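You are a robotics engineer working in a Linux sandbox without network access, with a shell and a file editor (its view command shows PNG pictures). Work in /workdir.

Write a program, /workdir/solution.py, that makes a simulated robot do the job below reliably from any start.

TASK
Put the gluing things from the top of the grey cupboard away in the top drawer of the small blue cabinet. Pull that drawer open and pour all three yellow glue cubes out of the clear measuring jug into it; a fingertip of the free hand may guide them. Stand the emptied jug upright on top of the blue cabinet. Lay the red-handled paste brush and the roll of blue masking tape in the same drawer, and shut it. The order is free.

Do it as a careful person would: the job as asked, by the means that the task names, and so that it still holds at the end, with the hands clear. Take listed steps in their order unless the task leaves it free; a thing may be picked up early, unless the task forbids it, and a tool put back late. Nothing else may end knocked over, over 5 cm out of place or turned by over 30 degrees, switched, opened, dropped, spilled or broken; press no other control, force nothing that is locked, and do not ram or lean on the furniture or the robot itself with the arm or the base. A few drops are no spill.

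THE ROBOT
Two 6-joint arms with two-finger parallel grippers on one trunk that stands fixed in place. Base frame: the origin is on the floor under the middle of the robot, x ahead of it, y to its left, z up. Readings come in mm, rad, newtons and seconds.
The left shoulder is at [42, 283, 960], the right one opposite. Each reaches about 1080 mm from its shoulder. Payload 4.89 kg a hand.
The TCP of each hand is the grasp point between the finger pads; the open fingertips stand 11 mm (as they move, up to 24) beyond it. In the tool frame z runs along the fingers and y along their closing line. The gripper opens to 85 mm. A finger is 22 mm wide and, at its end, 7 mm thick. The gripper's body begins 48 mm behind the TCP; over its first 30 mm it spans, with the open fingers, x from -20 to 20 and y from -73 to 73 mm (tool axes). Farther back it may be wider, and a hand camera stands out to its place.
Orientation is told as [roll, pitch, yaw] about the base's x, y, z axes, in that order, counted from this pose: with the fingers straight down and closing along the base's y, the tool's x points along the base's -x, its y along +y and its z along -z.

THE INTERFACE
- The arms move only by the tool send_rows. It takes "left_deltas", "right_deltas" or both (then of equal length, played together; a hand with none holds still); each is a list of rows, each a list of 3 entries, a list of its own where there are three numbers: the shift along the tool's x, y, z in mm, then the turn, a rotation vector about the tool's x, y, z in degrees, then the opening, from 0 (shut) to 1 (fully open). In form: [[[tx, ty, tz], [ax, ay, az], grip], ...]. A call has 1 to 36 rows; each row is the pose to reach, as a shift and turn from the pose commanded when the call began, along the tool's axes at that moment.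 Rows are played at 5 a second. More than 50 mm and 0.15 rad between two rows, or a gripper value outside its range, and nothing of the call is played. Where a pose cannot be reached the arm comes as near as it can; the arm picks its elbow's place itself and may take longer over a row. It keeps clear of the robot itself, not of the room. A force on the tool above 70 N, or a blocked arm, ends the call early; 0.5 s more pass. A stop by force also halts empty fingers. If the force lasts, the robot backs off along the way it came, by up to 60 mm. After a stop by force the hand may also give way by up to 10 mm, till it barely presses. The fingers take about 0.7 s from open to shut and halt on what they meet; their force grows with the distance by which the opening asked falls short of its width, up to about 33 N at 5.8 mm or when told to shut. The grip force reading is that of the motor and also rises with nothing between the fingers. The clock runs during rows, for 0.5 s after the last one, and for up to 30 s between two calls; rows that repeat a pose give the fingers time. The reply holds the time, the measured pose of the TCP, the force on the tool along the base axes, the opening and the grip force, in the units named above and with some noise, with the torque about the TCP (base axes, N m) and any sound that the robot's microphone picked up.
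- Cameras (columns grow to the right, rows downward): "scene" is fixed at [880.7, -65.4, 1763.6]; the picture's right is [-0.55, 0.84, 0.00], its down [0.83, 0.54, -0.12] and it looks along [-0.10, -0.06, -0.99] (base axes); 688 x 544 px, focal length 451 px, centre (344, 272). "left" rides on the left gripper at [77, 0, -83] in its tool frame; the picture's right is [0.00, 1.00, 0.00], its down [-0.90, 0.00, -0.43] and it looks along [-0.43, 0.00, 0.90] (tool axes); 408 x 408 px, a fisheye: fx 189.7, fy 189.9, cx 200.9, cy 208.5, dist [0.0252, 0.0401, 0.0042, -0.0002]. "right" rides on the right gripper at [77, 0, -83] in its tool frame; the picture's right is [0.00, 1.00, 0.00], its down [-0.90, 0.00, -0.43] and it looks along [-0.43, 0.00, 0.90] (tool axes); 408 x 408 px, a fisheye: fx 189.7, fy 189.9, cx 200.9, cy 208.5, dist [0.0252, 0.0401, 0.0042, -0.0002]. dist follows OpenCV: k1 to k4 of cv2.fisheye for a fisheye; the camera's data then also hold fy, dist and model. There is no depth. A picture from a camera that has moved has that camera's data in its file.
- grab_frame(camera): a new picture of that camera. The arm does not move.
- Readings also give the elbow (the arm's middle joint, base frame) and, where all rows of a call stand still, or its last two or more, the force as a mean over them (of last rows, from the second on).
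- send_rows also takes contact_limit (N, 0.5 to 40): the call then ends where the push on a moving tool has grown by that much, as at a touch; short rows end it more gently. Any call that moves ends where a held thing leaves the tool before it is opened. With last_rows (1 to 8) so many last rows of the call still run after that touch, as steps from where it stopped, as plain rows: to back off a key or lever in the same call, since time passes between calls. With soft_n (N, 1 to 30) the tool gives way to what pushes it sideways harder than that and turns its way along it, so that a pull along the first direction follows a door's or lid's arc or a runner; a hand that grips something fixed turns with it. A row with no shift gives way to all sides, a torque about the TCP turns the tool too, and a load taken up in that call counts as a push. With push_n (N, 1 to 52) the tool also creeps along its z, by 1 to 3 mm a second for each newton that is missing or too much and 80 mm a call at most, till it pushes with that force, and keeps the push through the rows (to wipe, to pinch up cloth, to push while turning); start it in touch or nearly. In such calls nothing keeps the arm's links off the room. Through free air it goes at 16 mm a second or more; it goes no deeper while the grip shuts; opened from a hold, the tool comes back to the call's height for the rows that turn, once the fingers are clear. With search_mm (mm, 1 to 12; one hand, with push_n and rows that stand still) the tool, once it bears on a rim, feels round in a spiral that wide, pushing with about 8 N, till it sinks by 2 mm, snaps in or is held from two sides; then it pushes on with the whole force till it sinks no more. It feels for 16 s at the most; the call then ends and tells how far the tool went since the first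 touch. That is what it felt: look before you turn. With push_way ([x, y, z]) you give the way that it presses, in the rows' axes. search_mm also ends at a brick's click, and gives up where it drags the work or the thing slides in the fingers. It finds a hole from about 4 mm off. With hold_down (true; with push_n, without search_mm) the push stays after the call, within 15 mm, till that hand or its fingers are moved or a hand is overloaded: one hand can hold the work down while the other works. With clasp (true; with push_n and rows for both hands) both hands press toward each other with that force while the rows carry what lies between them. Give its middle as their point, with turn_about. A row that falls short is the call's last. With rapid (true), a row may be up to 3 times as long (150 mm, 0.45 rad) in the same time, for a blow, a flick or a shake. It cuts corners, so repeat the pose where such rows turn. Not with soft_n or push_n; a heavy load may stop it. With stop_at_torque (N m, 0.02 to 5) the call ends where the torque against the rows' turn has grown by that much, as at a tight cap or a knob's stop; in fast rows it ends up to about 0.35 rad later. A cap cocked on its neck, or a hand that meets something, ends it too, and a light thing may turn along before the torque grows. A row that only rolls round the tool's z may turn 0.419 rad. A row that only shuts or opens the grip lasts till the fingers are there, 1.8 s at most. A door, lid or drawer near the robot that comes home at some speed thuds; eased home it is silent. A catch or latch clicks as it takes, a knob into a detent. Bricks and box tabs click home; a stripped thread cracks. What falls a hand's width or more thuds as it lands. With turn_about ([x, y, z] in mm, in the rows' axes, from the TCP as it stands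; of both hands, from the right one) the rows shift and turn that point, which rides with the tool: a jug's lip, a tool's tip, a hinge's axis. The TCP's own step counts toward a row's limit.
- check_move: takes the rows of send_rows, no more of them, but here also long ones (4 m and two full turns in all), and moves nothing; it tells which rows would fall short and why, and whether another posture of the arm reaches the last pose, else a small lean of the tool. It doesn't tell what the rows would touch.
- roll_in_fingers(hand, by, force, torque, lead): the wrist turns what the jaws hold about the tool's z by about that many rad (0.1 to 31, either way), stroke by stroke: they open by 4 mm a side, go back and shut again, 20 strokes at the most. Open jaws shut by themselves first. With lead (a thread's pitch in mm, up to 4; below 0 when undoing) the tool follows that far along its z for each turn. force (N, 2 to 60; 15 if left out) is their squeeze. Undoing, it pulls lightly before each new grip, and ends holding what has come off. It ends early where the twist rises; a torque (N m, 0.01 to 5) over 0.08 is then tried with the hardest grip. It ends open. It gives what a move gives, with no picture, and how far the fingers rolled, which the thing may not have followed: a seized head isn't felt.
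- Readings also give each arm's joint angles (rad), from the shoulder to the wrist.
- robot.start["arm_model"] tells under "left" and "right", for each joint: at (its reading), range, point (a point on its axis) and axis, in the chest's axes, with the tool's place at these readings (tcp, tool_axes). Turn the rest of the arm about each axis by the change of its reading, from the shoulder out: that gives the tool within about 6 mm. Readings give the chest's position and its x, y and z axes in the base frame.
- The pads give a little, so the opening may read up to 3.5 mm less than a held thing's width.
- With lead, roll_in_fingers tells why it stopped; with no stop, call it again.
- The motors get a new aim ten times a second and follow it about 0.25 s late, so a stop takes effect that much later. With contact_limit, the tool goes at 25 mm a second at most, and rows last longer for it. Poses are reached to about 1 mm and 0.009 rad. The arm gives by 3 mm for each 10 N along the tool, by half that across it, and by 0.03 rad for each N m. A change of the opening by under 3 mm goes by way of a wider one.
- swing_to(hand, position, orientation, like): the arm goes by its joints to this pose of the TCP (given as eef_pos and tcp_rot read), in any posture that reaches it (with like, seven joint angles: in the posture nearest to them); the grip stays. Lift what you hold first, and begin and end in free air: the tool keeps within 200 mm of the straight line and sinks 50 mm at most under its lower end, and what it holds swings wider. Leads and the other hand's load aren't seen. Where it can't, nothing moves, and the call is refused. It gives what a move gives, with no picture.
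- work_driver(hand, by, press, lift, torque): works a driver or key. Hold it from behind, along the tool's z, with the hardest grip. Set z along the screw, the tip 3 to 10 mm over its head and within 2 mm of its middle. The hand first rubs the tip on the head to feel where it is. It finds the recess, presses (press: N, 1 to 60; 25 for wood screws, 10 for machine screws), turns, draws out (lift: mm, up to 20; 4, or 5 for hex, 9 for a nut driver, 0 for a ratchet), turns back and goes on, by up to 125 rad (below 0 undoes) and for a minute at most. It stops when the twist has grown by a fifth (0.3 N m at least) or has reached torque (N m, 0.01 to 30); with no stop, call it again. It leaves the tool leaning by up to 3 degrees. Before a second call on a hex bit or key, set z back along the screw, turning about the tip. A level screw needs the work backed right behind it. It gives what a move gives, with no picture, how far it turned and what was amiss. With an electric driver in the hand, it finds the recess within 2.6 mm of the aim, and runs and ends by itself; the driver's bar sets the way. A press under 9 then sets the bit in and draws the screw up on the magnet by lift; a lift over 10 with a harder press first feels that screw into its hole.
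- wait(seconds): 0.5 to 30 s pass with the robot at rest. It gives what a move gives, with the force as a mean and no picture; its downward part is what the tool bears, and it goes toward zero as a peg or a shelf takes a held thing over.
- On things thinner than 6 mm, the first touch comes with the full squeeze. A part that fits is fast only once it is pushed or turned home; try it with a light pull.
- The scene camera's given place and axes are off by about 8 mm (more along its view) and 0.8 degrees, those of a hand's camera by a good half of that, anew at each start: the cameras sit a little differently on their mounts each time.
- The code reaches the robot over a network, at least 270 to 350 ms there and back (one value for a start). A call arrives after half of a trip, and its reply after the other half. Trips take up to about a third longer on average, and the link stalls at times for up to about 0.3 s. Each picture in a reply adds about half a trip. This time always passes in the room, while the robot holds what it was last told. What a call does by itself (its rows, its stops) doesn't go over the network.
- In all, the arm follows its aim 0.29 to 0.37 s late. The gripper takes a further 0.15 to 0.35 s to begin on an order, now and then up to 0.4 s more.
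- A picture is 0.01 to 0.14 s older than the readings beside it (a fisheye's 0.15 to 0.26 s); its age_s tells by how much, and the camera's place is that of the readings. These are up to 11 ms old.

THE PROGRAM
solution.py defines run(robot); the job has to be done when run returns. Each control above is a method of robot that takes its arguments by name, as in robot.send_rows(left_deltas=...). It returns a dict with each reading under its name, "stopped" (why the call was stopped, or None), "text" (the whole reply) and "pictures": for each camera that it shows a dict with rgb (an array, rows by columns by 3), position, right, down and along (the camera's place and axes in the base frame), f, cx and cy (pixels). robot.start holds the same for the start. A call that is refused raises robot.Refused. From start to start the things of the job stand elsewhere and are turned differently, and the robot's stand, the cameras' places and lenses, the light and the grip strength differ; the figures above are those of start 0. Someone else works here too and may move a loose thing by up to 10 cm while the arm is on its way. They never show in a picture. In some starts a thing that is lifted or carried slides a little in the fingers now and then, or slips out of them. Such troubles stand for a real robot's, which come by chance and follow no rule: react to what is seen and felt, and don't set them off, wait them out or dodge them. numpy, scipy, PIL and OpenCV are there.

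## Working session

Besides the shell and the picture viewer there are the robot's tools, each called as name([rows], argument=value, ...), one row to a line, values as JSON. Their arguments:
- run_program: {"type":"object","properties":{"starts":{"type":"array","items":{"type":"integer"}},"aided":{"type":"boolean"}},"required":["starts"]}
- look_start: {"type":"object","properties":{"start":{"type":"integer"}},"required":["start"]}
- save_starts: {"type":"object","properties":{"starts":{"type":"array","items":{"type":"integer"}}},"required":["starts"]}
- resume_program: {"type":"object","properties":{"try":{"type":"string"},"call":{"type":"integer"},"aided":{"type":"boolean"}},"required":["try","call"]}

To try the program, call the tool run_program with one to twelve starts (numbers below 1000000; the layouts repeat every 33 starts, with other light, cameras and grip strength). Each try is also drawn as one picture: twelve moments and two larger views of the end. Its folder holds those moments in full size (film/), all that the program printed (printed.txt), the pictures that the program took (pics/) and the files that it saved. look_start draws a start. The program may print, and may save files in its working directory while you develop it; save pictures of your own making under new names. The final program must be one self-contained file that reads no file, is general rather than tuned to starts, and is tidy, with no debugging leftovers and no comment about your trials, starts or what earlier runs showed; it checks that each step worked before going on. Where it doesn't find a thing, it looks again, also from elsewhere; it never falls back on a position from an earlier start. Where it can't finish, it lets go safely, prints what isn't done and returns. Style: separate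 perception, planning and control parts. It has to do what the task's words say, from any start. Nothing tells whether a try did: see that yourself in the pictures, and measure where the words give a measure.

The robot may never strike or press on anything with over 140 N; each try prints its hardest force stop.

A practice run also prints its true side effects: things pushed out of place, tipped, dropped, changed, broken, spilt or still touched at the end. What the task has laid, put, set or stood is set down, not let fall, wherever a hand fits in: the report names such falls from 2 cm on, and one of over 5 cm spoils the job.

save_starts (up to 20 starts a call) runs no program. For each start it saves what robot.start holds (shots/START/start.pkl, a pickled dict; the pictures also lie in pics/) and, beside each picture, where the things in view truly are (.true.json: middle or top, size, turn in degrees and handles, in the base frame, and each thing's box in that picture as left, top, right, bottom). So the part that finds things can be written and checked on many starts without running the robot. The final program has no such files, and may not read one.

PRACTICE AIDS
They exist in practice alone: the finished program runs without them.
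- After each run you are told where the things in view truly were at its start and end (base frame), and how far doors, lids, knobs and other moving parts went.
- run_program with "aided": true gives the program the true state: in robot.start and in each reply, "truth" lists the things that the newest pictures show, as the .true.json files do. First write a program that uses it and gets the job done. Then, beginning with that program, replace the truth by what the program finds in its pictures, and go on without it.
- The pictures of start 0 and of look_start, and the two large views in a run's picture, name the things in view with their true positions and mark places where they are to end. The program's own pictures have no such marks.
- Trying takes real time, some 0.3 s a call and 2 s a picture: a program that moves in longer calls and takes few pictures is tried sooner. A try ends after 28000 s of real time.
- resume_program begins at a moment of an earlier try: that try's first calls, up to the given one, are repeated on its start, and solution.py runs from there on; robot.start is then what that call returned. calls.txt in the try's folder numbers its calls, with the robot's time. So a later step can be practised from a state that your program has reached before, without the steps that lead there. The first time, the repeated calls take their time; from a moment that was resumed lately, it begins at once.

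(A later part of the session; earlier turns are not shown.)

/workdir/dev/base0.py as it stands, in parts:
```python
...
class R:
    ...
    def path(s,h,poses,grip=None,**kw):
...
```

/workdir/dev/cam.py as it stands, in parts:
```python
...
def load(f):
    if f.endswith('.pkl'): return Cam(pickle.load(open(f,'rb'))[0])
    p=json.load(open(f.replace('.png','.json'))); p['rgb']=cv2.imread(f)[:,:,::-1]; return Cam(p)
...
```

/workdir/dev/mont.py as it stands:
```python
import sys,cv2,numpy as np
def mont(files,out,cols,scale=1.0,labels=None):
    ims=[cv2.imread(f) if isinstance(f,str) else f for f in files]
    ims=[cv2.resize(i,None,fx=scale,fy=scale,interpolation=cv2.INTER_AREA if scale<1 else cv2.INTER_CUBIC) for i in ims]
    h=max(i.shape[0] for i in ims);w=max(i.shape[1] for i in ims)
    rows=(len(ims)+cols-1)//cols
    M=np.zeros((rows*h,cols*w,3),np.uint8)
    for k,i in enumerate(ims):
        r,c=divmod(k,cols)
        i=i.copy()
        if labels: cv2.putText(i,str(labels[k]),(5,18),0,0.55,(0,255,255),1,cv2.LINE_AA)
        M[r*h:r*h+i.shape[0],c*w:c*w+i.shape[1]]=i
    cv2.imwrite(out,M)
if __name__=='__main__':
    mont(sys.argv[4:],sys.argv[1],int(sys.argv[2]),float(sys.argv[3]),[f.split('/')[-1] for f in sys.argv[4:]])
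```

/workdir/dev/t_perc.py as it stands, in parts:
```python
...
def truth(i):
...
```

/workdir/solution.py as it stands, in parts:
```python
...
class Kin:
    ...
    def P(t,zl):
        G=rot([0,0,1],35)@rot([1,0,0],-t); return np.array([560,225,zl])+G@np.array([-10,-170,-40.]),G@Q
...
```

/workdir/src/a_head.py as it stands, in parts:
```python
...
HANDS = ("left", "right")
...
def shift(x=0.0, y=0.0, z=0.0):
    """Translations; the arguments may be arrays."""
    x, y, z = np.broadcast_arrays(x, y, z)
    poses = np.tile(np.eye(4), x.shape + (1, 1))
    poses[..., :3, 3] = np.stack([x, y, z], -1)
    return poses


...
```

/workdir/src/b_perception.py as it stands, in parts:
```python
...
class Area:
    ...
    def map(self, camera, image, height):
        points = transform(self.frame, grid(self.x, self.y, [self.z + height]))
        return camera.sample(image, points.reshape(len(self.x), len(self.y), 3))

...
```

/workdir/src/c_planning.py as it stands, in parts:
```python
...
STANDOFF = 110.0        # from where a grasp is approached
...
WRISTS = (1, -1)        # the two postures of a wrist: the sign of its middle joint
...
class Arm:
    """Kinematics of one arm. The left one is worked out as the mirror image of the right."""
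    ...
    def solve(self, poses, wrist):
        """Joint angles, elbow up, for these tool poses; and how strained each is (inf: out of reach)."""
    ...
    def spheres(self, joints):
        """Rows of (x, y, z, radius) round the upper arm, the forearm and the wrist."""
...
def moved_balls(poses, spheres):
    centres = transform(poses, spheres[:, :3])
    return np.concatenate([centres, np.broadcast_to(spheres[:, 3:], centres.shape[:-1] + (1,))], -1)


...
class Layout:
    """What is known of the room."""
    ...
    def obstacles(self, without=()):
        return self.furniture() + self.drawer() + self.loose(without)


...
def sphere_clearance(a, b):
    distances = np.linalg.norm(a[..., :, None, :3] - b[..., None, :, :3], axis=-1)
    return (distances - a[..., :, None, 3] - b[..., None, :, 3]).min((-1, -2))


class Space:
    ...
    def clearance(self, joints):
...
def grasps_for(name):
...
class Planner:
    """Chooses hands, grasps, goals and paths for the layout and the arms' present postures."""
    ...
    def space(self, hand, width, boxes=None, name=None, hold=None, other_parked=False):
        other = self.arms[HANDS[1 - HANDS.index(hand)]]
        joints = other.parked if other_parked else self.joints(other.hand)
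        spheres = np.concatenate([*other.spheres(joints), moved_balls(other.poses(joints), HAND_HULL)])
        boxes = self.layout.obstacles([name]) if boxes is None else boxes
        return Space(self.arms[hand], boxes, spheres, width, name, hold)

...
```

```bash
cd /workdir && cat solution.py; cat dev/tab.py; python3 dev/tab.py 2>/dev/null | head -50; cat dev/cam.py
```

```text
import math, pickle
import numpy as np, cv2
from scipy.spatial.transform import Rotation as Rot
UP=np.array([0,0,1.0]); DOWN_AXES=np.diag([-1.0,1,-1])
def unit(v):
    v=np.asarray(v,float); return v/np.linalg.norm(v)
def rot(axis,deg): return Rot.from_rotvec(unit(axis)*math.radians(deg)).as_matrix()
def axes(z,y):
    z=unit(z); y=unit(np.asarray(y,float)-np.dot(y,z)*z); return np.column_stack([np.cross(y,z),y,z])
class R:
    def __init__(s,robot):
        s.r=robot; s.last=robot.start; s.grip={h:min(1,robot.start[h+'_grip_width']/85) for h in('left','right')}; s.n=0
    def pose(s,h):
        return np.array(s.last[h+'_eef_pos'],float), Rot.from_euler('xyz',s.last[h+'_tcp_rot']).as_matrix()@DOWN_AXES
    def path(s,h,poses,grip=None,**kw):
        if grip is not None: s.grip[h]=grip
        while poses:
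            part,poses=poses[:36],poses[36:]
            p0,R0=s.pose(h)
            rows=[[list(map(float,R0.T@(p-p0))),list(map(float,np.degrees(Rot.from_matrix(R0.T@Rm).as_rotvec()))),s.grip[h]] for p,Rm in part]
            s.last=s.r.send_rows(**{h+'_deltas':rows},**kw)
            if s.last['stopped']: print('STOP',s.last['stopped']); break
        return s.last
    def move(s,h,p,Rm=None,step=35,turn=6,grip=None,**kw):
        p0,R0=s.pose(h); p=np.array(p,float); Rm=R0 if Rm is None else Rm
        rv=Rot.from_matrix(Rm@R0.T).as_rotvec()
        n=max(1,math.ceil(np.linalg.norm(p-p0)/step),math.ceil(np.degrees(np.linalg.norm(rv))/turn))
        s.path(h,[(p0+(p-p0)*k/n,Rot.from_rotvec(rv*k/n).as_matrix()@R0) for k in range(1,n+1)],grip,**kw)
        q,Q=s.pose(h)
        print(h,'t',s.last['t'],'at',q.round(1),'err',(q-p).round(1),round(np.degrees(Rot.from_matrix(Q@Rm.T).magnitude()),1),'F',s.last[h+'_contact_force'],'T',s.last[h+'_wrist_torque'],'w',s.last[h+'_grip_width'],s.last[h+'_gripper_force'],'q',np.round(s.last[h+'_joint angles'],2),list(s.last['pictures']))
        return s.last
    def set_grip(s,h,g):
        p,Q=s.pose(h); return s.move(h,p,Q,grip=g)
    def snap(s,cam,name):
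        r=s.r.grab_frame(camera=cam); p=r['pictures'][cam]
        pickle.dump((p,{k:v for k,v in s.last.items() if k!='pictures'}),open(f'{name}.pkl','wb')); cv2.imwrite(f'{name}.png',p['rgb'][:,:,::-1]); return p
import numpy as np, math
class Kin:
    def __init__(s,hand):
        s.m=np.array([1,1 if hand=='right' else -1,1.0]); s.b=np.array([60,-420,960.0])
    def ik(s,p,R,sign=1):
        p=p*s.m; z=R[:,2]*s.m; x=R[:,0]*s.m
        w=p-242*z-s.b; r=math.hypot(w[0],w[1]); q0=math.atan2(w[1],w[0])-math.asin(min(1,134/r))
        f=np.array([math.cos(q0),math.sin(q0),0]); n=np.array([-f[1],f[0],0]); U=np.array([0,0,1.])
        q5=sign*math.acos(z@n); dn=(z-math.cos(q5)*n)/math.sin(q5); th=math.atan2(-dn@f,-dn[2]); a=math.cos(th)*f-math.sin(th)*U
        w1=w-100*a; X,Z=w1@f,w1[2]; D=math.hypot(X,Z); c=(D*D-425**2-392**2)/(2*425*392)
        q3=math.acos(max(-1,min(1,c))); q1=math.atan2(X,Z)-math.atan2(392*math.sin(q3),425+392*math.cos(q3))
        q4=(q1+q3-th+1.3)%(2*math.pi)-1.3; q6=math.atan2(x@np.cross(z,-a),x@-a)
        return np.array([q0,q1,q3,q4,q5,q6]).round(2),round(D),((w1+s.b)*s.m).round()
    def fk(s,q):
        q0,q1,q3,q4,q5,q6=q
        f=np.array([math.cos(q0),math.sin(q0),0]); n=np.array([-f[1],f[0],0]); U=np.array([0,0,1.])
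        th=q1+q3-q4; a=math.cos(th)*f-math.sin(th)*U; dn=-(math.sin(th)*f+math.cos(th)*U)
        w1=s.b+425*(math.sin(q1)*f+math.cos(q1)*U)+392*(math.sin(q1+q3)*f+math.cos(q1+q3)*U)
        z=math.sin(q5)*dn+math.cos(q5)*n; x=-math.cos(q6)*a+math.sin(q6)*np.cross(z,-a)
        p=(w1+134*n+100*a+242*z)*s.m; z=z*s.m; x=x*s.m
        return p,np.column_stack([x,np.cross(z,x),z])
def run(robot):
    r=R(robot); k=Kin('right')
    def tr():
        print('   ',[(t['centre'],t.get('tilt')) for t in r.r.grab_frame(camera='scene')['truth'] if 'jug' in t['name'] or 'cube' in t['name']])
    def swing(q):
        p,Q=k.fk(q); e=Rot.from_matrix(Q@DOWN_AXES).as_euler('xyz')
        try:
            r.last=robot.swing_to(hand='right',position=list(p),orientation=list(e),like=[q[0],q[1],0,*q[2:]])
            print('swing',r.last['t'],r.last['stopped'],np.round(q,2),r.last['right_joint angles'],(r.pose('right')[0]-p).round(1))
            return True
        except robot.Refused as x: print('refused',x)
    r.move('left',[450,600,1000])
    phi=math.radians(5); Q=axes([math.cos(phi),0,-math.sin(phi)],[0,-1,0])
    g=np.array([854-10,-245,905.])
    q1=k.ik(g-Q[:,2]*130+[0,0,60],Q,-1)[0]; q0=np.delete(r.last['right_joint angles'],2)
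    if not swing(q1):
        for f in (0.33,0.67,1): swing(q0+(q1-q0)*f)
    r.snap('right','a')
    r.move('right',g-Q[:,2]*130,Q,grip=0.33); r.snap('right','a0')
    r.move('right',g-Q[:,2]*50,Q); r.snap('right','a1')
    r.move('right',g,Q,step=10,contact_limit=3); r.snap('right','a2')
    r.set_grip('right',0); r.snap('right','a3')
    r.move('right',g+[0,0,40],Q,step=10); print(robot.wait(seconds=1)['right_contact_force']); tr()
    r.move('right',[640,-200,945],Q)
    def P(t,zl):
        G=rot([0,0,1],35)@rot([1,0,0],-t); return np.array([560,225,zl])+G@np.array([-10,-170,-40.]),G@Q
    r.move('right',*P(0,900)); r.move('right',*P(45,730))
    for t,z in ((75,640),(92,600),(100,585),(106,578),(112,570),(118,565),(126,560),(135,560),(145,560)):
        r.move('right',*P(t,z),step=15,turn=2); print(t,[l for l in r.last['text'].split('\n') if 'hear' in l]); tr()
        if t in(100,118,145): r.snap('right',f'p{t}')
    for t,z in ((110,640),(75,700),(40,780),(0,830)): r.move('right',*P(t,z))
    G=rot([0,0,1],20); t=np.array([790,180,620])+G@[-10,-95,105]
    r.move('right',t+[0,0,50],G@Q); r.snap('right','c0'); r.move('right',t+[0,0,-15],step=4,contact_limit=2.5);tr()
    r.set_grip('right',0.33); tr(); r.move('right',r.pose('right')[0]-G@Q[:,2]*120); r.snap('right','c1'); r.snap('scene','c2')
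import json,pickle,sys,glob
for i in sorted(int(p.split('/')[1]) for p in glob.glob('shots/*')):
    T={}
    for c in ('scene','left','right'):
        for t in json.load(open(f'shots/{i}/pics/000_{c}.true.json'))['things']: T.setdefault(t['name'],t)
    d=pickle.load(open(f'shots/{i}/start.pkl','rb'))
    f=lambda v:[int(x) for x in v]
    dr=T['top drawer'];ca=T['drawer cabinet top'];j=T['measuring jug'];b=T['paste brush'];t=T['masking tape']
    print(i,'drw',f(dr['handles'][0]),dr['axis'][:2],dr['shut_open'][1],'cab',f(ca['top']),f(ca['size']),'| jug',f(j['centre']),j['yaw'],f(j['size']),j['foot_top_z'][0],'| br',f(b['centre']),b['yaw'],f(b['size']),'| tp',f(t['centre']),f(t['size']),[n for n in T if n not in('top drawer','drawer cabinet top','measuring jug','paste brush','masking tape','jelly glue cube')], f(d['chest position']))
0 drw [655, 220, 552] [-1.0, 0.0] 315.0 cab [895, 220, 620] [256, 376] | jug [854, -165, 872] -90.0 [173, 120, 145] 800.0 | br [860, -438, 808] -167.0 [220, 51, 17] | tp [1019, -277, 812] [112, 112, 25] [] [0, 0, 959]
1 drw [605, 70, 552] [-1.0, 0.0] 315.0 cab [845, 70, 620] [256, 376] | jug [770, -246, 872] -90.0 [173, 120, 145] 800.0 | br [793, -569, 808] 179.0 [220, 51, 17] | tp [934, -236, 812] [112, 112, 25] [] [0, 0, 960]
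2 drw [705, 170, 552] [-1.0, 0.0] 315.0 cab [945, 170, 620] [256, 376] | jug [870, -244, 872] -90.0 [173, 120, 145] 800.0 | br [832, -503, 808] 165.0 [220, 51, 17] | tp [1078, -237, 812] [112, 112, 25] [] [0, 0, 960]
3 drw [605, 270, 552] [-1.0, 0.0] 315.0 cab [845, 270, 620] [256, 376] | jug [816, -115, 872] -90.0 [173, 120, 145] 800.0 | br [772, -455, 808] -99.0 [220, 51, 17] | tp [951, -400, 812] [112, 112, 25] [] [0, 0, 960]
4 drw [655, 120, 552] [-1.0, 0.0] 315.0 cab [895, 120, 620] [256, 376] | jug [868, -265, 872] -90.0 [173, 120, 145] 800.0 | br [932, -627, 808] 7.0 [220, 51, 17] | tp [1019, -446, 812] [112, 112, 25] [] [0, 0, 960]
5 drw [555, 120, 552] [-1.0, 0.0] 315.0 cab [795, 120, 620] [256, 376] | jug [720, -317, 872] -90.0 [173, 120, 145] 800.0 | br [677, -625, 808] 49.0 [220, 51, 17] | tp [882, -452, 812] [112, 112, 25] [] [0, 0, 959]
6 drw [605, -30, 552] [-1.0, 0.0] 315.0 cab [845, -30, 620] [256, 376] | jug [840, -415, 872] -90.0 [173, 120, 145] 800.0 | br [735, -801, 808] -138.0 [220, 51, 17] | tp [993, -519, 812] [112, 112, 25] [] [0, 0, 960]
7 drw [655, 170, 552] [-1.0, 0.0] 315.0 cab [895, 170, 620] [256, 376] | jug [877, -215, 872] -90.0 [173, 120, 145] 800.0 | br [777, -541, 808] -158.0 [220, 51, 17] | tp [1020, -422, 812] [112, 112, 25] [] [0, 0, 959]
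8 drw [705, 220, 552] [-1.0, 0.0] 315.0 cab [945, 220, 620] [256, 376] | jug [914, -165, 872] -90.0 [173, 120, 145] 800.0 | br [900, -478, 808] -130.0 [220, 51, 17] | tp [1090, -470, 812] [112, 112, 25] [] [0, 0, 959]
9 drw [654, -343, 552] [-0.71, 0.71] 315.0 cab [824, -513, 620] [256, 376] | jug [542, -689, 872] -135.0 [173, 120, 145] 800.0 | br [428, -1033, 808] -28.0 [220, 51, 17] | tp [471, -873, 812] [112, 112, 25] [] [0, 0, 959]
10 drw [655, 20, 552] [-1.0, 0.0] 315.0 cab [895, 20, 620] [256, 376] | jug [820, -320, 872] -90.0 [173, 120, 145] 800.0 | br [895, -630, 808] 35.0 [220, 51, 17] | tp [1044, -402, 812] [112, 112, 25] [] [0, 0, 960]
11 drw [655, 270, 552] [-1.0, 0.0] 315.0 cab [895, 270, 620] [256, 376] | jug [879, -115, 872] -90.0 [173, 120, 145] 800.0 | br [973, -450, 808] -151.0 [220, 51, 17] | tp [1024, -211, 812] [112, 112, 25] [] [0, 0, 959]
12 drw [655, 220, 552] [-1.0, 0.0] 315.0 cab [895, 220, 620] [256, 376] | jug [820, -210, 872] -90.0 [173, 120, 145] 800.0 | br [805, -400, 808] -33.0 [220, 51, 17] | tp [1031, -477, 812] [112, 112, 25] [] [0, 0, 960]
13 drw [705, -30, 552] [-1.0, 0.0] 315.0 cab [945, -30, 620] [256, 376] | jug [836, -415, 872] -90.0 [173, 120, 145] 800.0 | br [969, -709, 808] -177.0 [220, 51, 17] | tp [1056, -356, 812] [112, 112, 25] [] [0, 0, 960]
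14 drw [655, 120, 552] [-1.0, 0.0] 315.0 cab [895, 120, 620] [256, 376] | jug [757, -264, 872] -90.0 [173, 120, 145] 800.0 | br [861, -612, 808] 0.0 [220, 51, 17] | tp [964, -481, 812] [112, 112, 25] [] [0, 0, 960]
15 drw [805, 370, 552] [-1.0, 0.0] 315.0 cab [1045, 370, 620] [256, 376] | jug [970, 22, 872] -90.0 [173, 120, 145] 800.0 | br [1041, -350, 808] 0.0 [220, 51, 17] | tp [1098, -208, 812] [112, 112, 25] [] [0, 0, 960]
16 drw [755, 320, 552] [-1.0, 0.0] 315.0 cab [995, 320, 620] [256, 376] | jug [920, 3, 872] -90.0 [173, 120, 145] 800.0 | br [868, -291, 808] -86.0 [220, 51, 17] | tp [1037, -341, 812] [112, 112, 25] [] [0, 0, 959]
17 drw [705, 220, 552] [-1.0, 0.0] 315.0 cab [945, 220, 620] [256, 376] | jug [870, -123, 872] -90.0 [173, 120, 145] 800.0 | br [782, -592, 808] 76.0 [220, 51, 17] | tp [848, -380, 812] [112, 112, 25] [] [0, 0, 960]
18 drw [605, 70, 552] [-1.0, 0.0] 315.0 cab [845, 70, 620] [256, 376] | jug [770, -361, 872] -90.0 [173, 120, 145] 800.0 | br [832, -609, 808] -60.0 [220, 51, 17] | tp [975, -392, 812] [112, 112, 25] [] [0, 0, 960]
19 drw [605, -30, 552] [-1.0, 0.0] 315.0 cab [845, -30, 620] [256, 376] | jug [821, -414, 872] -90.0 [173, 120, 145] 800.0 | br [790, -858, 808] -80.0 [220, 51, 17] | tp [972, -504, 812] [112, 112, 25] [] [0, 0, 960]
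20 drw [605, 220, 552] [-1.0, 0.0] 315.0 cab [845, 220, 620] [256, 376] | jug [770, -112, 872] -90.0 [173, 120, 145] 800.0 | br [811, -449, 808] -36.0 [220, 51, 17] | tp [971, -262, 812] [112, 112, 25] [] [0, 0, 960]
21 drw [705, 270, 552] [-1.0, 0.0] 315.0 cab [945, 270, 620] [256, 376] | jug [809, -115, 872] -90.0 [173, 120, 145] 800.0 | br [834, -320, 808] -169.0 [220, 51, 17] | tp [1049, -424, 812] [112, 112, 25] [] [0, 0, 959]
22 drw [655, 170, 552] [-1.0, 0.0] 315.0 cab [895, 170, 620] [256, 376] | jug [820, -170, 872] -90.0 [173, 120, 145] 800.0 | br [775, -424, 808] 4.0 [220, 51, 17] | tp [980, -259, 812] [112, 112, 25] [] [0, 0, 960]
23 drw [655, 220, 552] [-1.0, 0.0] 315.0 cab [895, 220, 620] [256, 376] | jug [772, -165, 872] -90.0 [173, 120, 145] 800.0 | br [860, -511, 808] 11.0 [220, 51, 17] | tp [910, -287, 812] [112, 112, 25] [] [0, 0, 960]
24 drw [505, 170, 552] [-1.0, 0.0] 315.0 cab [745, 170, 620] [256, 376] | jug [670, -178, 872] -90.0 [173, 120, 145] 800.0 | br [625, -374, 808] 31.0 [220, 51, 17] | tp [841, -157, 812] [112, 112, 25] [] [0, 0, 960]
25 drw [654, -343, 552] [-0.71, 0.71] 315.0 cab [824, -513, 620] [256, 376] | jug [527, -760, 872] -135.0 [173, 120, 145] 800.0 | br [370, -825, 808] -29.0 [220, 51, 17] | tp [471, -1040, 812] [112, 112, 25] [] [0, 0, 960]
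26 drw [520, 194, 552] [-0.71, -0.71] 315.0 cab [689, 364, 620] [256, 376] | jug [886, 62, 872] -45.0 [173, 120, 145] 800.0 | br [1029, -111, 808] -180.0 [220, 51, 17] | tp [995, 241, 812] [112, 112, 25] [] [0, 0, 959]
27 drw [555, 120, 552] [-1.0, 0.0] 315.0 cab [795, 120, 620] [256, 376] | jug [795, -264, 872] -90.0 [173, 120, 145] 800.0 | br [745, -589, 808] -13.0 [220, 51, 17] | tp [915, -438, 812] [112, 112, 25] [] [0, 0, 960]
28 drw [755, 320, 552] [-1.0, 0.0] 315.0 cab [995, 320, 620] [256, 376] | jug [920, -104, 872] -90.0 [173, 120, 145] 800.0 | br [906, -455, 808] -177.0 [220, 51, 17] | tp [1083, -331, 812] [112, 112, 25] [] [0, 0, 959]
29 drw [655, 170, 552] [-1.0, 0.0] 315.0 cab [895, 170, 620] [256, 376] | jug [820, -172, 872] -90.0 [173, 120, 145] 800.0 | br [802, -403, 808] -97.0 [220, 51, 17] | tp [966, -370, 812] [112, 112, 25] [] [0, 0, 960]
30 drw [605, 370, 552] [-1.0, 0.0] 315.0 cab [845, 370, 620] [256, 376] | jug [770, -71, 872] -90.0 [173, 120, 145] 800.0 | br [689, -330, 808] 80.0 [220, 51, 17] | tp [880, -383, 812] [112, 112, 25] [] [0, 0, 959]
31 drw [619, -237, 552] [-0.71, 0.71] 315.0 cab [788, -407, 620] [256, 376] | jug [484, -646, 872] -135.0 [173, 120, 145] 800.0 | br [257, -789, 808] 113.0 [220, 51, 17] | tp [595, -788, 812] [112, 112, 25] [] [0, 0, 960]
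32 drw [705, 220, 552] [-1.0, 0.0] 315.0 cab [945, 220, 620] [256, 376] | jug [835, -165, 872] -90.0 [173, 120, 145] 800.0 | br [1011, -462, 808] -153.0 [220, 51, 17] | tp [1035, -198, 812] [112, 112, 25] [] [0, 0, 960]
33 drw [655, 220, 552] [-1.0, 0.0] 315.0 cab [895, 220, 620] [256, 376] | jug [854, -165, 872] -90.0 [173, 120, 145] 800.0 | br [860, -438, 808] -167.0 [220, 51, 17] | tp [1019, -277, 812] [112, 112, 25] [] [0, 0, 960]
42 drw [654, -343, 552] [-0.71, 0.71] 315.0 cab [824, -513, 620] [256, 376] | jug [542, -688, 872] -135.0 [173, 120, 145] 800.0 | br [428, -1033, 808] -28.0 [220, 51, 17] | tp [471, -873, 812] [112, 112, 25] [] [0, 0, 960]
48 drw [805, 370, 552] [-1.0, 0.0] 315.0 cab [1045, 370, 620] [256, 376] | jug [970, 22, 872] -90.0 [173, 120, 145] 800.0 | br [1041, -350, 808] 0.0 [220, 51, 17] | tp [1098, -208, 812] [112, 112, 25] [] [0, 0, 960]
66 drw [655, 220, 552] [-1.0, 0.0] 315.0 cab [895, 220, 620] [256, 376] | jug [854, -165, 872] -90.0 [173, 120, 145] 800.0 | br [860, -438, 808] -167.0 [220, 51, 17] | tp [1019, -277, 812] [112, 112, 25] [] [0, 0, 960]
75 drw [654, -343, 552] [-0.71, 0.71] 315.0 cab [824, -513, 620] [256, 376] | jug [542, -688, 872] -135.0 [173, 120, 145] 800.0 | br [428, -1033, 808] -28.0 [220, 51, 17] | tp [471, -873, 812] [112, 112, 25] [] [0, 0, 960]
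1000 drw [655, 20, 552] [-1.0, 0.0] 315.0 cab [895, 20, 620] [256, 376] | jug [820, -320, 872] -90.0 [173, 120, 145] 800.0 | br [895, -630, 808] 35.0 [220, 51, 17] | tp [1044, -402, 812] [112, 112, 25] [] [0, 0, 959]
5003 drw [605, 220, 552] [-1.0, 0.0] 315.0 cab [845, 220, 620] [256, 376] | jug [770, -112, 872] -90.0 [173, 120, 145] 800.0 | br [811, -449, 808] -36.0 [220, 51, 17] | tp [971, -262, 812] [112, 112, 25] [] [0, 0, 960]
import numpy as np, cv2, pickle, json
class Cam:
    def __init__(s,p):
        s.rgb=np.asarray(p['rgb']); s.o=np.array(p['position'],float)
        s.A=np.array([p['right'],p['down'],p['along']],float); s.f=p['f']; s.fy=p.get('fy',p['f']); s.cx=p['cx']; s.cy=p['cy']
        s.k=np.array(p['dist']) if p.get('model')=='fisheye' else None
    def proj(s,P):
        c=(np.asarray(P,float)-s.o)@s.A.T
        if s.k is None: return np.stack([s.cx+s.f*c[...,0]/c[...,2],s.cy+s.fy*c[...,1]/c[...,2]],-1)
        r=np.hypot(c[...,0],c[...,1])+1e-9; t=np.arctan2(r,c[...,2]); t2=t*t
        d=t*(1+t2*(s.k[0]+t2*(s.k[1]+t2*(s.k[2]+t2*s.k[3]))))/r
        return np.stack([s.cx+s.f*d*c[...,0],s.cy+s.fy*d*c[...,1]],-1)
    def ray(s,uv):
        uv=np.asarray(uv,float); x=(uv[...,0]-s.cx)/s.f; y=(uv[...,1]-s.cy)/s.fy
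        if s.k is None: return np.stack([x,y,np.ones_like(x)],-1)@s.A
        d=np.hypot(x,y)+1e-9; t=d.copy()
        for _ in range(20):
            t2=t*t; t=d/(1+t2*(s.k[0]+t2*(s.k[1]+t2*(s.k[2]+t2*s.k[3]))))
        return np.stack([np.sin(t)*x/d,np.sin(t)*y/d,np.cos(t)],-1)@s.A
    def hit(s,uv,z,ax=2):
        r=s.ray(uv); return s.o+r*((z-s.o[ax])/r[...,ax])[...,None]
def load(f):
    if f.endswith('.pkl'): return Cam(pickle.load(open(f,'rb'))[0])
    p=json.load(open(f.replace('.png','.json'))); p['rgb']=cv2.imread(f)[:,:,::-1]; return Cam(p)
def plane(c,o,a,b,ra,rb,res=0.3,grid=20,gain=1,enh=False):
    A=np.arange(ra[0],ra[1],res);B=np.arange(rb[0],rb[1],res)
    P=np.array(o,float)+A[None,:,None]*np.array(a,float)+B[:,None,None]*np.array(b,float)
    uv=c.proj(P).astype(np.float32)
    im=cv2.remap(np.ascontiguousarray(c.rgb[:,:,::-1]),uv[...,0],uv[...,1],cv2.INTER_CUBIC)
    if enh:
        f=im.astype(np.float32); im=np.clip(128+(f-cv2.GaussianBlur(f,(0,0),enh))*gain,0,255).astype(np.uint8)
    else: im=np.clip(im*float(gain),0,255).astype(np.uint8)
    for x in range(int(np.ceil(ra[0]/grid))*grid,int(ra[1]),grid):
        i=int((x-ra[0])/res); im[::6,i]=(0,255,255); cv2.putText(im,str(x),(i+2,im.shape[0]-4),0,0.38,(0,255,255),1)
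    for x in range(int(np.ceil(rb[0]/grid))*grid,int(rb[1]),grid):
        i=int((x-rb[0])/res); im[i,::6]=(0,255,255); cv2.putText(im,str(x),(2,i-2),0,0.38,(0,255,255),1)
    return im
```

View /workdir/start0/pics/000_scene.png

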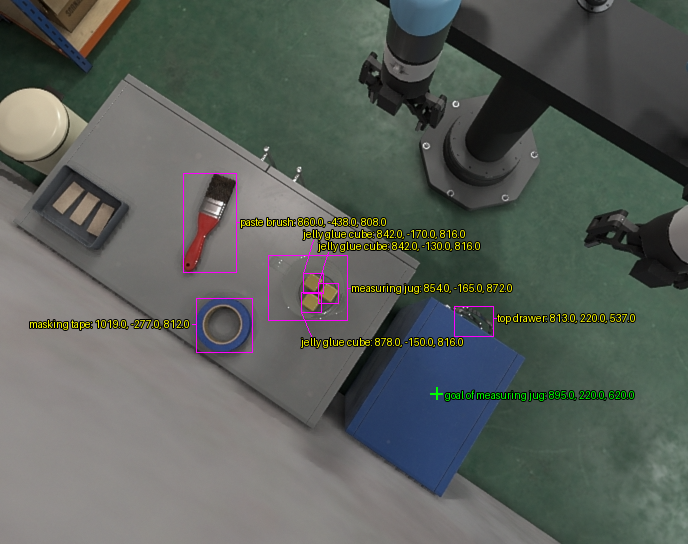

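```bash
cd /workdir && cat > dev/t_dbg.py <<'EOF'
import sys,glob,pickle,json,time; sys.path.insert(0,'dev')
from t_perc import *
exec(open('src/c_planning.py').read())
np.set_printoptions(precision=2,suppress=True,linewidth=200)
for i in map(int,sys.argv[1:]):
    d=pickle.load(open(f'shots/{i}/start.pkl','rb')); T=truth(i)
    arms={h:Arm(h,d['arm_model'][h],np.array(d['chest position'])) for h in HANDS}
    L=Layout(T['cab'],things={k:T[k] for k in('jug','tape','brush')}); P=Planner(arms,L,lambda h:arms[h].parked)
    L.opening=300
    print(i,arms['right'].limits, arms['right'].base)
    g=grasps_for('jug'); picks=T['jug']@g.holds
    sp=P.space('right',28,L.obstacles(['jug']),other_parked=True)
    for w in WRISTS:
        for k,p in enumerate(picks):
            if k%2: continue
            out=[]
            for pp in (p,p@shift(0,0,-STANDOFF)):
                q,s=arms['right'].solve(pp[None],w)
                upper,fore,wrist=arms['right'].spheres(q); hull=moved_balls(pp[None],sp.hull)
                out.append(f"{q[0]} s{s[0]:.2f} cl{sp.clearance(q)[0]:.0f} up{sphere_clearance(upper,np.concatenate([wrist,hull],-2))[0]:.0f}")
            print(w,k,p[:3,2],*out)
EOF
python3 dev/t_dbg.py 9 31 24
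```

```text
9 [[-2.97 -1.66  0.03 -1.15 -2.97 -3.05]
 [ 2.97  1.95  2.86  4.76  2.97  3.05]] [  59.9 -420.   959.9]
1 0 [-0.7   0.71 -0.05] [-0.87  1.17  0.67  0.33  1.65  3.1 ] sinf cl-41 up147 [-0.86  1.5   0.   -0.02  1.64  3.1 ] sinf cl-86 up122
1 2 [-0.69  0.7  -0.21] [-0.87  1.07  0.79  0.5   1.65  3.09] sinf cl-35 up189 [-0.86  1.43  0.    0.07  1.64  3.09] sinf cl-95 up124
1 4 [-0.65  0.66 -0.37] [-0.87  0.95  0.93  0.69  1.64  3.08] sinf cl-21 up231 [-0.86  1.36  0.    0.18  1.63  3.08] sinf cl-102 up126
1 6 [ 0.71 -0.7  -0.05] [-1.02  0.98  2.43  4.93  1.33  0.02] sinf cl-6 up48 [-1.21  1.25  2.7  -0.82  1.15  0.01] sinf cl-49 up-49
1 8 [ 0.7  -0.69 -0.21] [-1.02  0.84  2.5   4.7   1.33 -0.02] s0.94 cl12 up43 [-1.2   1.01  2.82 -1.11  1.16 -0.06] sinf cl-67 up-67
1 10 [ 0.66 -0.65 -0.37] [-1.02  0.65  2.55  4.38  1.34 -0.06] s0.62 cl34 up59 [-1.16  0.52  2.86  4.55  1.21 -0.12] sinf cl-36 up-36
-1 0 [-0.7   0.71 -0.05] [-0.87  1.52  0.49  3.63 -1.65 -0.04] s0.36 cl-55 up22 [-0.86  1.72  0.    3.35 -1.64 -0.04] sinf cl-68 up113
-1 2 [-0.69  0.7  -0.21] [-0.87  1.48  0.45  3.71 -1.65 -0.05] s0.44 cl-40 up29 [-0.86  1.66  0.    3.44 -1.64 -0.05] sinf cl-64 up106
-1 4 [-0.65  0.66 -0.37] [-0.87  1.42  0.46  3.83 -1.64 -0.06] s0.42 cl-48 up47 [-0.86  1.59  0.    3.54 -1.63 -0.06] sinf cl-70 up97
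-1 6 [ 0.71 -0.7  -0.05] [-1.02  0.23  2.48  1.09 -1.33 -3.12] sinf cl-6 up122 [-1.21 -0.05  2.79  1.12 -1.15 -3.13] sinf cl-4 up-4
-1 8 [ 0.7  -0.69 -0.21] [-1.02  0.15  2.4   0.77 -1.33  3.13] sinf cl12 up124 [-1.2  -0.24  2.66  0.63 -1.16  3.08] sinf cl1 up1
-1 10 [ 0.66 -0.65 -0.37] [-1.02  0.12  2.29  0.44 -1.34  3.09] sinf cl34 up131 [-1.16 -0.27  2.5   0.24 -1.21  3.03] sinf cl45 up45
31 [[-2.97 -1.66  0.03 -1.15 -2.97 -3.05]
 [ 2.97  1.95  2.86  4.76  2.97  3.05]] [  59.9 -419.9  960. ]
1 0 [-0.7   0.71 -0.05] [-0.89  0.97  1.09  0.54  1.67  3.1 ] sinf cl-70 up193 [-0.88  1.36  0.27  0.11  1.66  3.1 ] sinf cl-180 up94
1 2 [-0.69  0.7  -0.21] [-0.89  0.87  1.17  0.68  1.67  3.09] sinf cl-64 up223 [-0.88  1.19  0.49  0.32  1.66  3.09] sinf cl-172 up144
1 4 [-0.65  0.66 -0.37] [-0.9   0.77  1.27  0.85  1.66  3.07] sinf cl-50 up254 [-0.88  1.01  0.7   0.52  1.65  3.07] sinf cl-152 up196
1 6 [ 0.71 -0.7  -0.05] [-1.17  1.13  2.61 -1.03  1.18  0.01] sinf cl-44 up-9 [-1.81 -4.24  2.81  0.05  0.55 -0.05] sinf cl-75 up-75
1 8 [ 0.7  -0.69 -0.21] [-1.17  0.98  2.7  -1.26  1.19 -0.05] sinf cl-22 up-22 [-1.85 -3.7   2.96  0.41  0.53 -0.33] sinf cl-87 up-87
1 10 [ 0.66 -0.65 -0.37] [-1.15  0.74  2.76  4.65  1.22 -0.11] sinf cl-18 up-18 [-1.76 -2.02  3.1   2.02  0.68 -0.48] sinf cl-85 up-83
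-1 0 [-0.7   0.71 -0.05] [-0.89  1.3   0.98  3.91 -1.67 -0.04] s0.00 cl-70 up62 [-0.88  1.74  0.    3.36 -1.66 -0.04] sinf cl-168 up43
-1 2 [-0.69  0.7  -0.21] [-0.89  1.25  0.96  4.   -1.67 -0.06] s0.00 cl-70 up73 [-0.88  1.67  0.    3.45 -1.66 -0.05] sinf cl-165 up35
-1 4 [-0.65  0.66 -0.37] [-0.9   1.18  0.97  4.11 -1.66 -0.07] s0.00 cl-77 up88 [-0.88  1.59  0.    3.54 -1.65 -0.07] sinf cl-172 up26
-1 6 [ 0.71 -0.7  -0.05] [-1.17  0.09  2.69  1.15 -1.18 -3.13] sinf cl-6 up40 [-1.81 -0.8   3.01  0.54 -0.55  3.09] sinf cl-104 up-104
-1 8 [ 0.7  -0.69 -0.21] [-1.17 -0.03  2.6   0.78 -1.19  3.09] sinf cl12 up40 [-1.85 -0.8   2.86  0.07 -0.53  2.81] sinf cl-87 up-87
-1 10 [ 0.66 -0.65 -0.37] [-1.15 -0.07  2.49  0.44 -1.22  3.03] sinf cl34 up62 [-1.76 -0.7   2.7  -0.2  -0.68  2.66] sinf cl-44 up-44
24 [[-2.97 -1.66  0.03 -1.15 -2.97 -3.05]
 [ 2.97  1.95  2.86  4.76  2.97  3.05]] [  60.1 -420.1  960. ]
1 0 [-1.    0.   -0.05] [ 0.03  1.5   0.   -0.01  1.54  3.11] sinf cl-9 up104 [ 0.03  1.51  0.   -0.01  1.54  3.11] sinf cl-11 up206
1 2 [-0.98  0.01 -0.21] [0.03 1.46 0.   0.1  1.53 3.11] sinf cl-7 up112 [0.03 1.45 0.   0.09 1.54 3.11] sinf cl-6 up207
1 4 [-0.93  0.01 -0.37] [0.03 1.41 0.   0.22 1.53 3.12] sinf cl-17 up122 [0.03 1.38 0.   0.2  1.53 3.12] sinf cl-14 up206
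1 6 [ 1.    0.   -0.05] [0.08 0.95 2.15 4.61 1.65 0.04] s0.65 cl-6 up121 [0.11 0.96 2.41 4.89 1.68 0.04] sinf cl49 up53
1 8 [ 0.98  0.01 -0.21] [0.07 0.82 2.21 4.4  1.63 0.05] s0.00 cl12 up122 [0.1  0.75 2.49 4.6  1.66 0.05] s0.65 cl51 up51
1 10 [ 0.93  0.01 -0.37] [0.07 0.68 2.25 4.12 1.62 0.06] s0.00 cl34 up138 [0.09 0.49 2.53 4.2  1.64 0.06] s0.53 cl81 up81
-1 0 [-1.    0.   -0.05] [ 0.03  1.73  0.    3.36 -1.54 -0.03] sinf cl-44 up93 [ 0.03  1.71  0.    3.33 -1.54 -0.03] sinf cl-25 up190
-1 2 [-0.98  0.01 -0.21] [ 0.03  1.69  0.    3.47 -1.53 -0.03] sinf cl-5 up89 [ 0.03  1.65  0.    3.43 -1.54 -0.03] sinf cl17 up180
-1 4 [-0.93  0.01 -0.37] [ 0.03  1.63  0.    3.59 -1.53 -0.02] sinf cl16 up88 [ 0.03  1.58  0.    3.54 -1.53 -0.02] sinf cl14 up170
-1 6 [ 1.    0.   -0.05] [ 0.08  0.41  2.18  0.96 -1.65 -3.1 ] sinf cl-6 up199 [ 0.11  0.23  2.45  1.06 -1.68 -3.1 ] sinf cl49 up129
-1 8 [ 0.98  0.01 -0.21] [ 0.07  0.36  2.1   0.68 -1.63 -3.09] sinf cl12 up216 [ 0.1   0.11  2.36  0.68 -1.66 -3.09] sinf cl75 up131
-1 10 [ 0.93  0.01 -0.37] [ 0.07  0.33  2.    0.38 -1.62 -3.08] sinf cl34 up214 [ 0.09  0.06  2.21  0.31 -1.64 -3.08] sinf cl105 up145
```

look_start(start=9)

```text
t: 0.0
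left_eef_pos: [472.0, -47.2, 1121.4]
left_tcp_rot: [0.0, 0.0, 0.0]
left_contact_force: [-0.3, 0.2, -0.4]
left_wrist_torque: [-0.03, 0.03, -0.01]
left_grip_width: 84.9
left_gripper_force: 0.1
left_joint angles: [0.632, 0.278, 0.0, 1.307, 1.585, 1.571, 0.632]
left_elbow: [149.2, 346.6, 1370.8]
right_eef_pos: [476.9, -651.2, 1081.9]
right_tcp_rot: [-0.002, 0.002, 0.0]
right_contact_force: [0.1, -0.1, -0.5]
right_wrist_torque: [0.02, 0.01, 0.01]
right_grip_width: 85.1
right_gripper_force: 0.1
right_joint angles: [-0.791, -0.07, 0.0, 1.796, 1.724, 1.573, -0.791]
right_elbow: [44.8, -391.9, 1387.2]
chest position: [-0.1, 0.0, 959.9]
chest axes: [[1.0, -0.0002, 0.0], [0.0002, 1.0, 0.0], [0.0, 0.0, 1.0]]
pictures: runs/007_start9/pics/000_scene.png, runs/007_start9/pics/000_right.png, runs/007_start9/pics/000_left.png
```

```bash
cd /workdir && sed -i 's/if k%2: continue/if k<6: continue/' dev/t_dbg.py && python3 dev/t_dbg.py 9 31 24 0 | grep -v '^1 '
```

```text
9 [[-2.97 -1.66  0.03 -1.15 -2.97 -3.05]
 [ 2.97  1.95  2.86  4.76  2.97  3.05]] [  59.9 -420.   959.9]
-1 6 [ 0.71 -0.7  -0.05] [-1.02  0.23  2.48  1.09 -1.33 -3.12] sinf cl-6 up122 [-1.21 -0.05  2.79  1.12 -1.15 -3.13] sinf cl-4 up-4
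-1 7 [ 0.71 -0.7  -0.05] [-1.02  0.23  2.48  1.09 -1.33  0.02] s0.76 cl64 up122 [-1.21 -0.05  2.79  1.12 -1.15  0.01] sinf cl-4 up-4
-1 8 [ 0.7  -0.69 -0.21] [-1.02  0.15  2.4   0.77 -1.33  3.13] sinf cl12 up124 [-1.2  -0.24  2.66  0.63 -1.16  3.08] sinf cl1 up1
-1 9 [ 0.7  -0.69 -0.21] [-1.02  0.15  2.4   0.77 -1.33 -0.02] s0.73 cl81 up124 [-1.2  -0.24  2.66  0.63 -1.16 -0.06] sinf cl1 up1
-1 10 [ 0.66 -0.65 -0.37] [-1.02  0.12  2.29  0.44 -1.34  3.09] sinf cl34 up131 [-1.16 -0.27  2.5   0.24 -1.21  3.03] sinf cl45 up45
-1 11 [ 0.66 -0.65 -0.37] [-1.02  0.12  2.29  0.44 -1.34 -0.06] s0.62 cl81 up131 [-1.16 -0.27  2.5   0.24 -1.21 -0.12] sinf cl45 up45
31 [[-2.97 -1.66  0.03 -1.15 -2.97 -3.05]
 [ 2.97  1.95  2.86  4.76  2.97  3.05]] [  59.9 -419.9  960. ]
-1 6 [ 0.71 -0.7  -0.05] [-1.17  0.09  2.69  1.15 -1.18 -3.13] sinf cl-6 up40 [-1.81 -0.8   3.01  0.54 -0.55  3.09] sinf cl-104 up-104
-1 7 [ 0.71 -0.7  -0.05] [-1.17  0.09  2.69  1.15 -1.18  0.01] sinf cl40 up40 [-1.81 -0.8   3.01  0.54 -0.55 -0.05] sinf cl-104 up-104
-1 8 [ 0.7  -0.69 -0.21] [-1.17 -0.03  2.6   0.78 -1.19  3.09] sinf cl12 up40 [-1.85 -0.8   2.86  0.07 -0.53  2.81] sinf cl-87 up-87
-1 9 [ 0.7  -0.69 -0.21] [-1.17 -0.03  2.6   0.78 -1.19 -0.05] sinf cl40 up40 [-1.85 -0.8   2.86  0.07 -0.53 -0.33] sinf cl-87 up-87
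-1 10 [ 0.66 -0.65 -0.37] [-1.15 -0.07  2.49  0.44 -1.22  3.03] sinf cl34 up62 [-1.76 -0.7   2.7  -0.2  -0.68  2.66] sinf cl-44 up-44
-1 11 [ 0.66 -0.65 -0.37] [-1.15 -0.07  2.49  0.44 -1.22 -0.11] sinf cl62 up62 [-1.76 -0.7   2.7  -0.2  -0.68 -0.48] sinf cl-44 up-44
24 [[-2.97 -1.66  0.03 -1.15 -2.97 -3.05]
 [ 2.97  1.95  2.86  4.76  2.97  3.05]] [  60.1 -420.1  960. ]
-1 6 [ 1.    0.   -0.05] [ 0.08  0.41  2.18  0.96 -1.65 -3.1 ] sinf cl-6 up199 [ 0.11  0.23  2.45  1.06 -1.68 -3.1 ] sinf cl49 up129
-1 7 [ 1.    0.   -0.05] [ 0.08  0.41  2.18  0.96 -1.65  0.04] s0.00 cl64 up199 [ 0.11  0.23  2.45  1.06 -1.68  0.04] s0.70 cl95 up129
-1 8 [ 0.98  0.01 -0.21] [ 0.07  0.36  2.1   0.68 -1.63 -3.09] sinf cl12 up216 [ 0.1   0.11  2.36  0.68 -1.66 -3.09] sinf cl75 up131
-1 9 [ 0.98  0.01 -0.21] [ 0.07  0.36  2.1   0.68 -1.63  0.05] s0.00 cl79 up216 [ 0.1   0.11  2.36  0.68 -1.66  0.05] s0.65 cl107 up131
-1 10 [ 0.93  0.01 -0.37] [ 0.07  0.33  2.    0.38 -1.62 -3.08] sinf cl34 up214 [ 0.09  0.06  2.21  0.31 -1.64 -3.08] sinf cl105 up145
-1 11 [ 0.93  0.01 -0.37] [ 0.07  0.33  2.    0.38 -1.62  0.06] s0.00 cl79 up214 [ 0.09  0.06  2.21  0.31 -1.64  0.06] s0.53 cl109 up145
0 [[-2.97 -1.66  0.03 -1.15 -2.97 -3.05]
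 [ 2.97  1.95  2.86  4.76  2.97  3.05]] [  60.1 -419.9  959.9]
-1 6 [ 1.    0.   -0.05] [ 0.07  0.7   1.63  0.7  -1.64 -3.1 ] sinf cl-6 up261 [ 0.09  0.51  1.96  0.85 -1.66 -3.1 ] sinf cl19 up238
-1 7 [ 1.    0.   -0.05] [ 0.07  0.7   1.63  0.7  -1.64  0.04] s0.00 cl63 up261 [ 0.09  0.51  1.96  0.85 -1.66  0.04] s0.00 cl78 up238
-1 8 [ 0.98  0.01 -0.21] [ 0.07  0.68  1.54  0.44 -1.63 -3.09] sinf cl12 up266 [ 0.09  0.45  1.86  0.53 -1.65 -3.09] sinf cl51 up253
-1 9 [ 0.98  0.01 -0.21] [ 0.07  0.68  1.54  0.44 -1.63  0.05] s0.00 cl82 up266 [ 0.09  0.45  1.86  0.53 -1.65  0.05] s0.00 cl108 up253
-1 10 [ 0.93  0.01 -0.37] [ 0.07  0.69  1.41  0.14 -1.62 -3.08] sinf cl34 up272 [ 0.08  0.43  1.71  0.19 -1.63 -3.08] sinf cl87 up255
-1 11 [ 0.93  0.01 -0.37] [ 0.07  0.69  1.41  0.14 -1.62  0.06] s0.00 cl89 up272 [ 0.08  0.43  1.71  0.19 -1.63  0.06] s0.00 cl109 up255
```

```bash
cd /workdir && ls runs/006_start0 runs/006_start0/pics; python3 dev/mont.py dev/m.png 3 1.0 runs/006_start0/a0.png runs/006_start0/a1.png runs/006_start0/a3.png runs/006_start0/p100.png runs/006_start0/p145.png runs/006_start0/c1.png
```

```text
runs/006_start0:
a.pkl
a.png
a0.pkl
a0.png
a1.pkl
a1.png
a2.pkl
a2.png
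a3.pkl
a3.png
c0.pkl
c0.png
c1.pkl
c1.png
c2.pkl
c2.png
calls.txt
film
film.png
p100.pkl
p100.png
p118.pkl
p118.png
p145.pkl
p145.png
pics
printed.txt
solution.py

runs/006_start0/pics:
041_scene.json
041_scene.png
045_right.json
045_right.png
047_right.json
047_right.png
049_right.json
049_right.png
052_right.json
052_right.png
055_right.json
055_right.png
058_scene.json
058_scene.png
065_scene.json
065_scene.png
067_scene.json
067_scene.png
069_scene.json
069_scene.png
070_right.json
070_right.png
072_scene.json
072_scene.png
074_scene.json
074_scene.png
076_scene.json
076_scene.png
077_right.json
077_right.png
079_scene.json
079_scene.png
081_scene.json
081_scene.png
083_scene.json
083_scene.png
084_right.json
084_right.png
091_right.json
091_right.png
093_scene.json
093_scene.png
095_scene.json
095_scene.png
097_right.json
097_right.png
098_scene.json
098_scene.png
```

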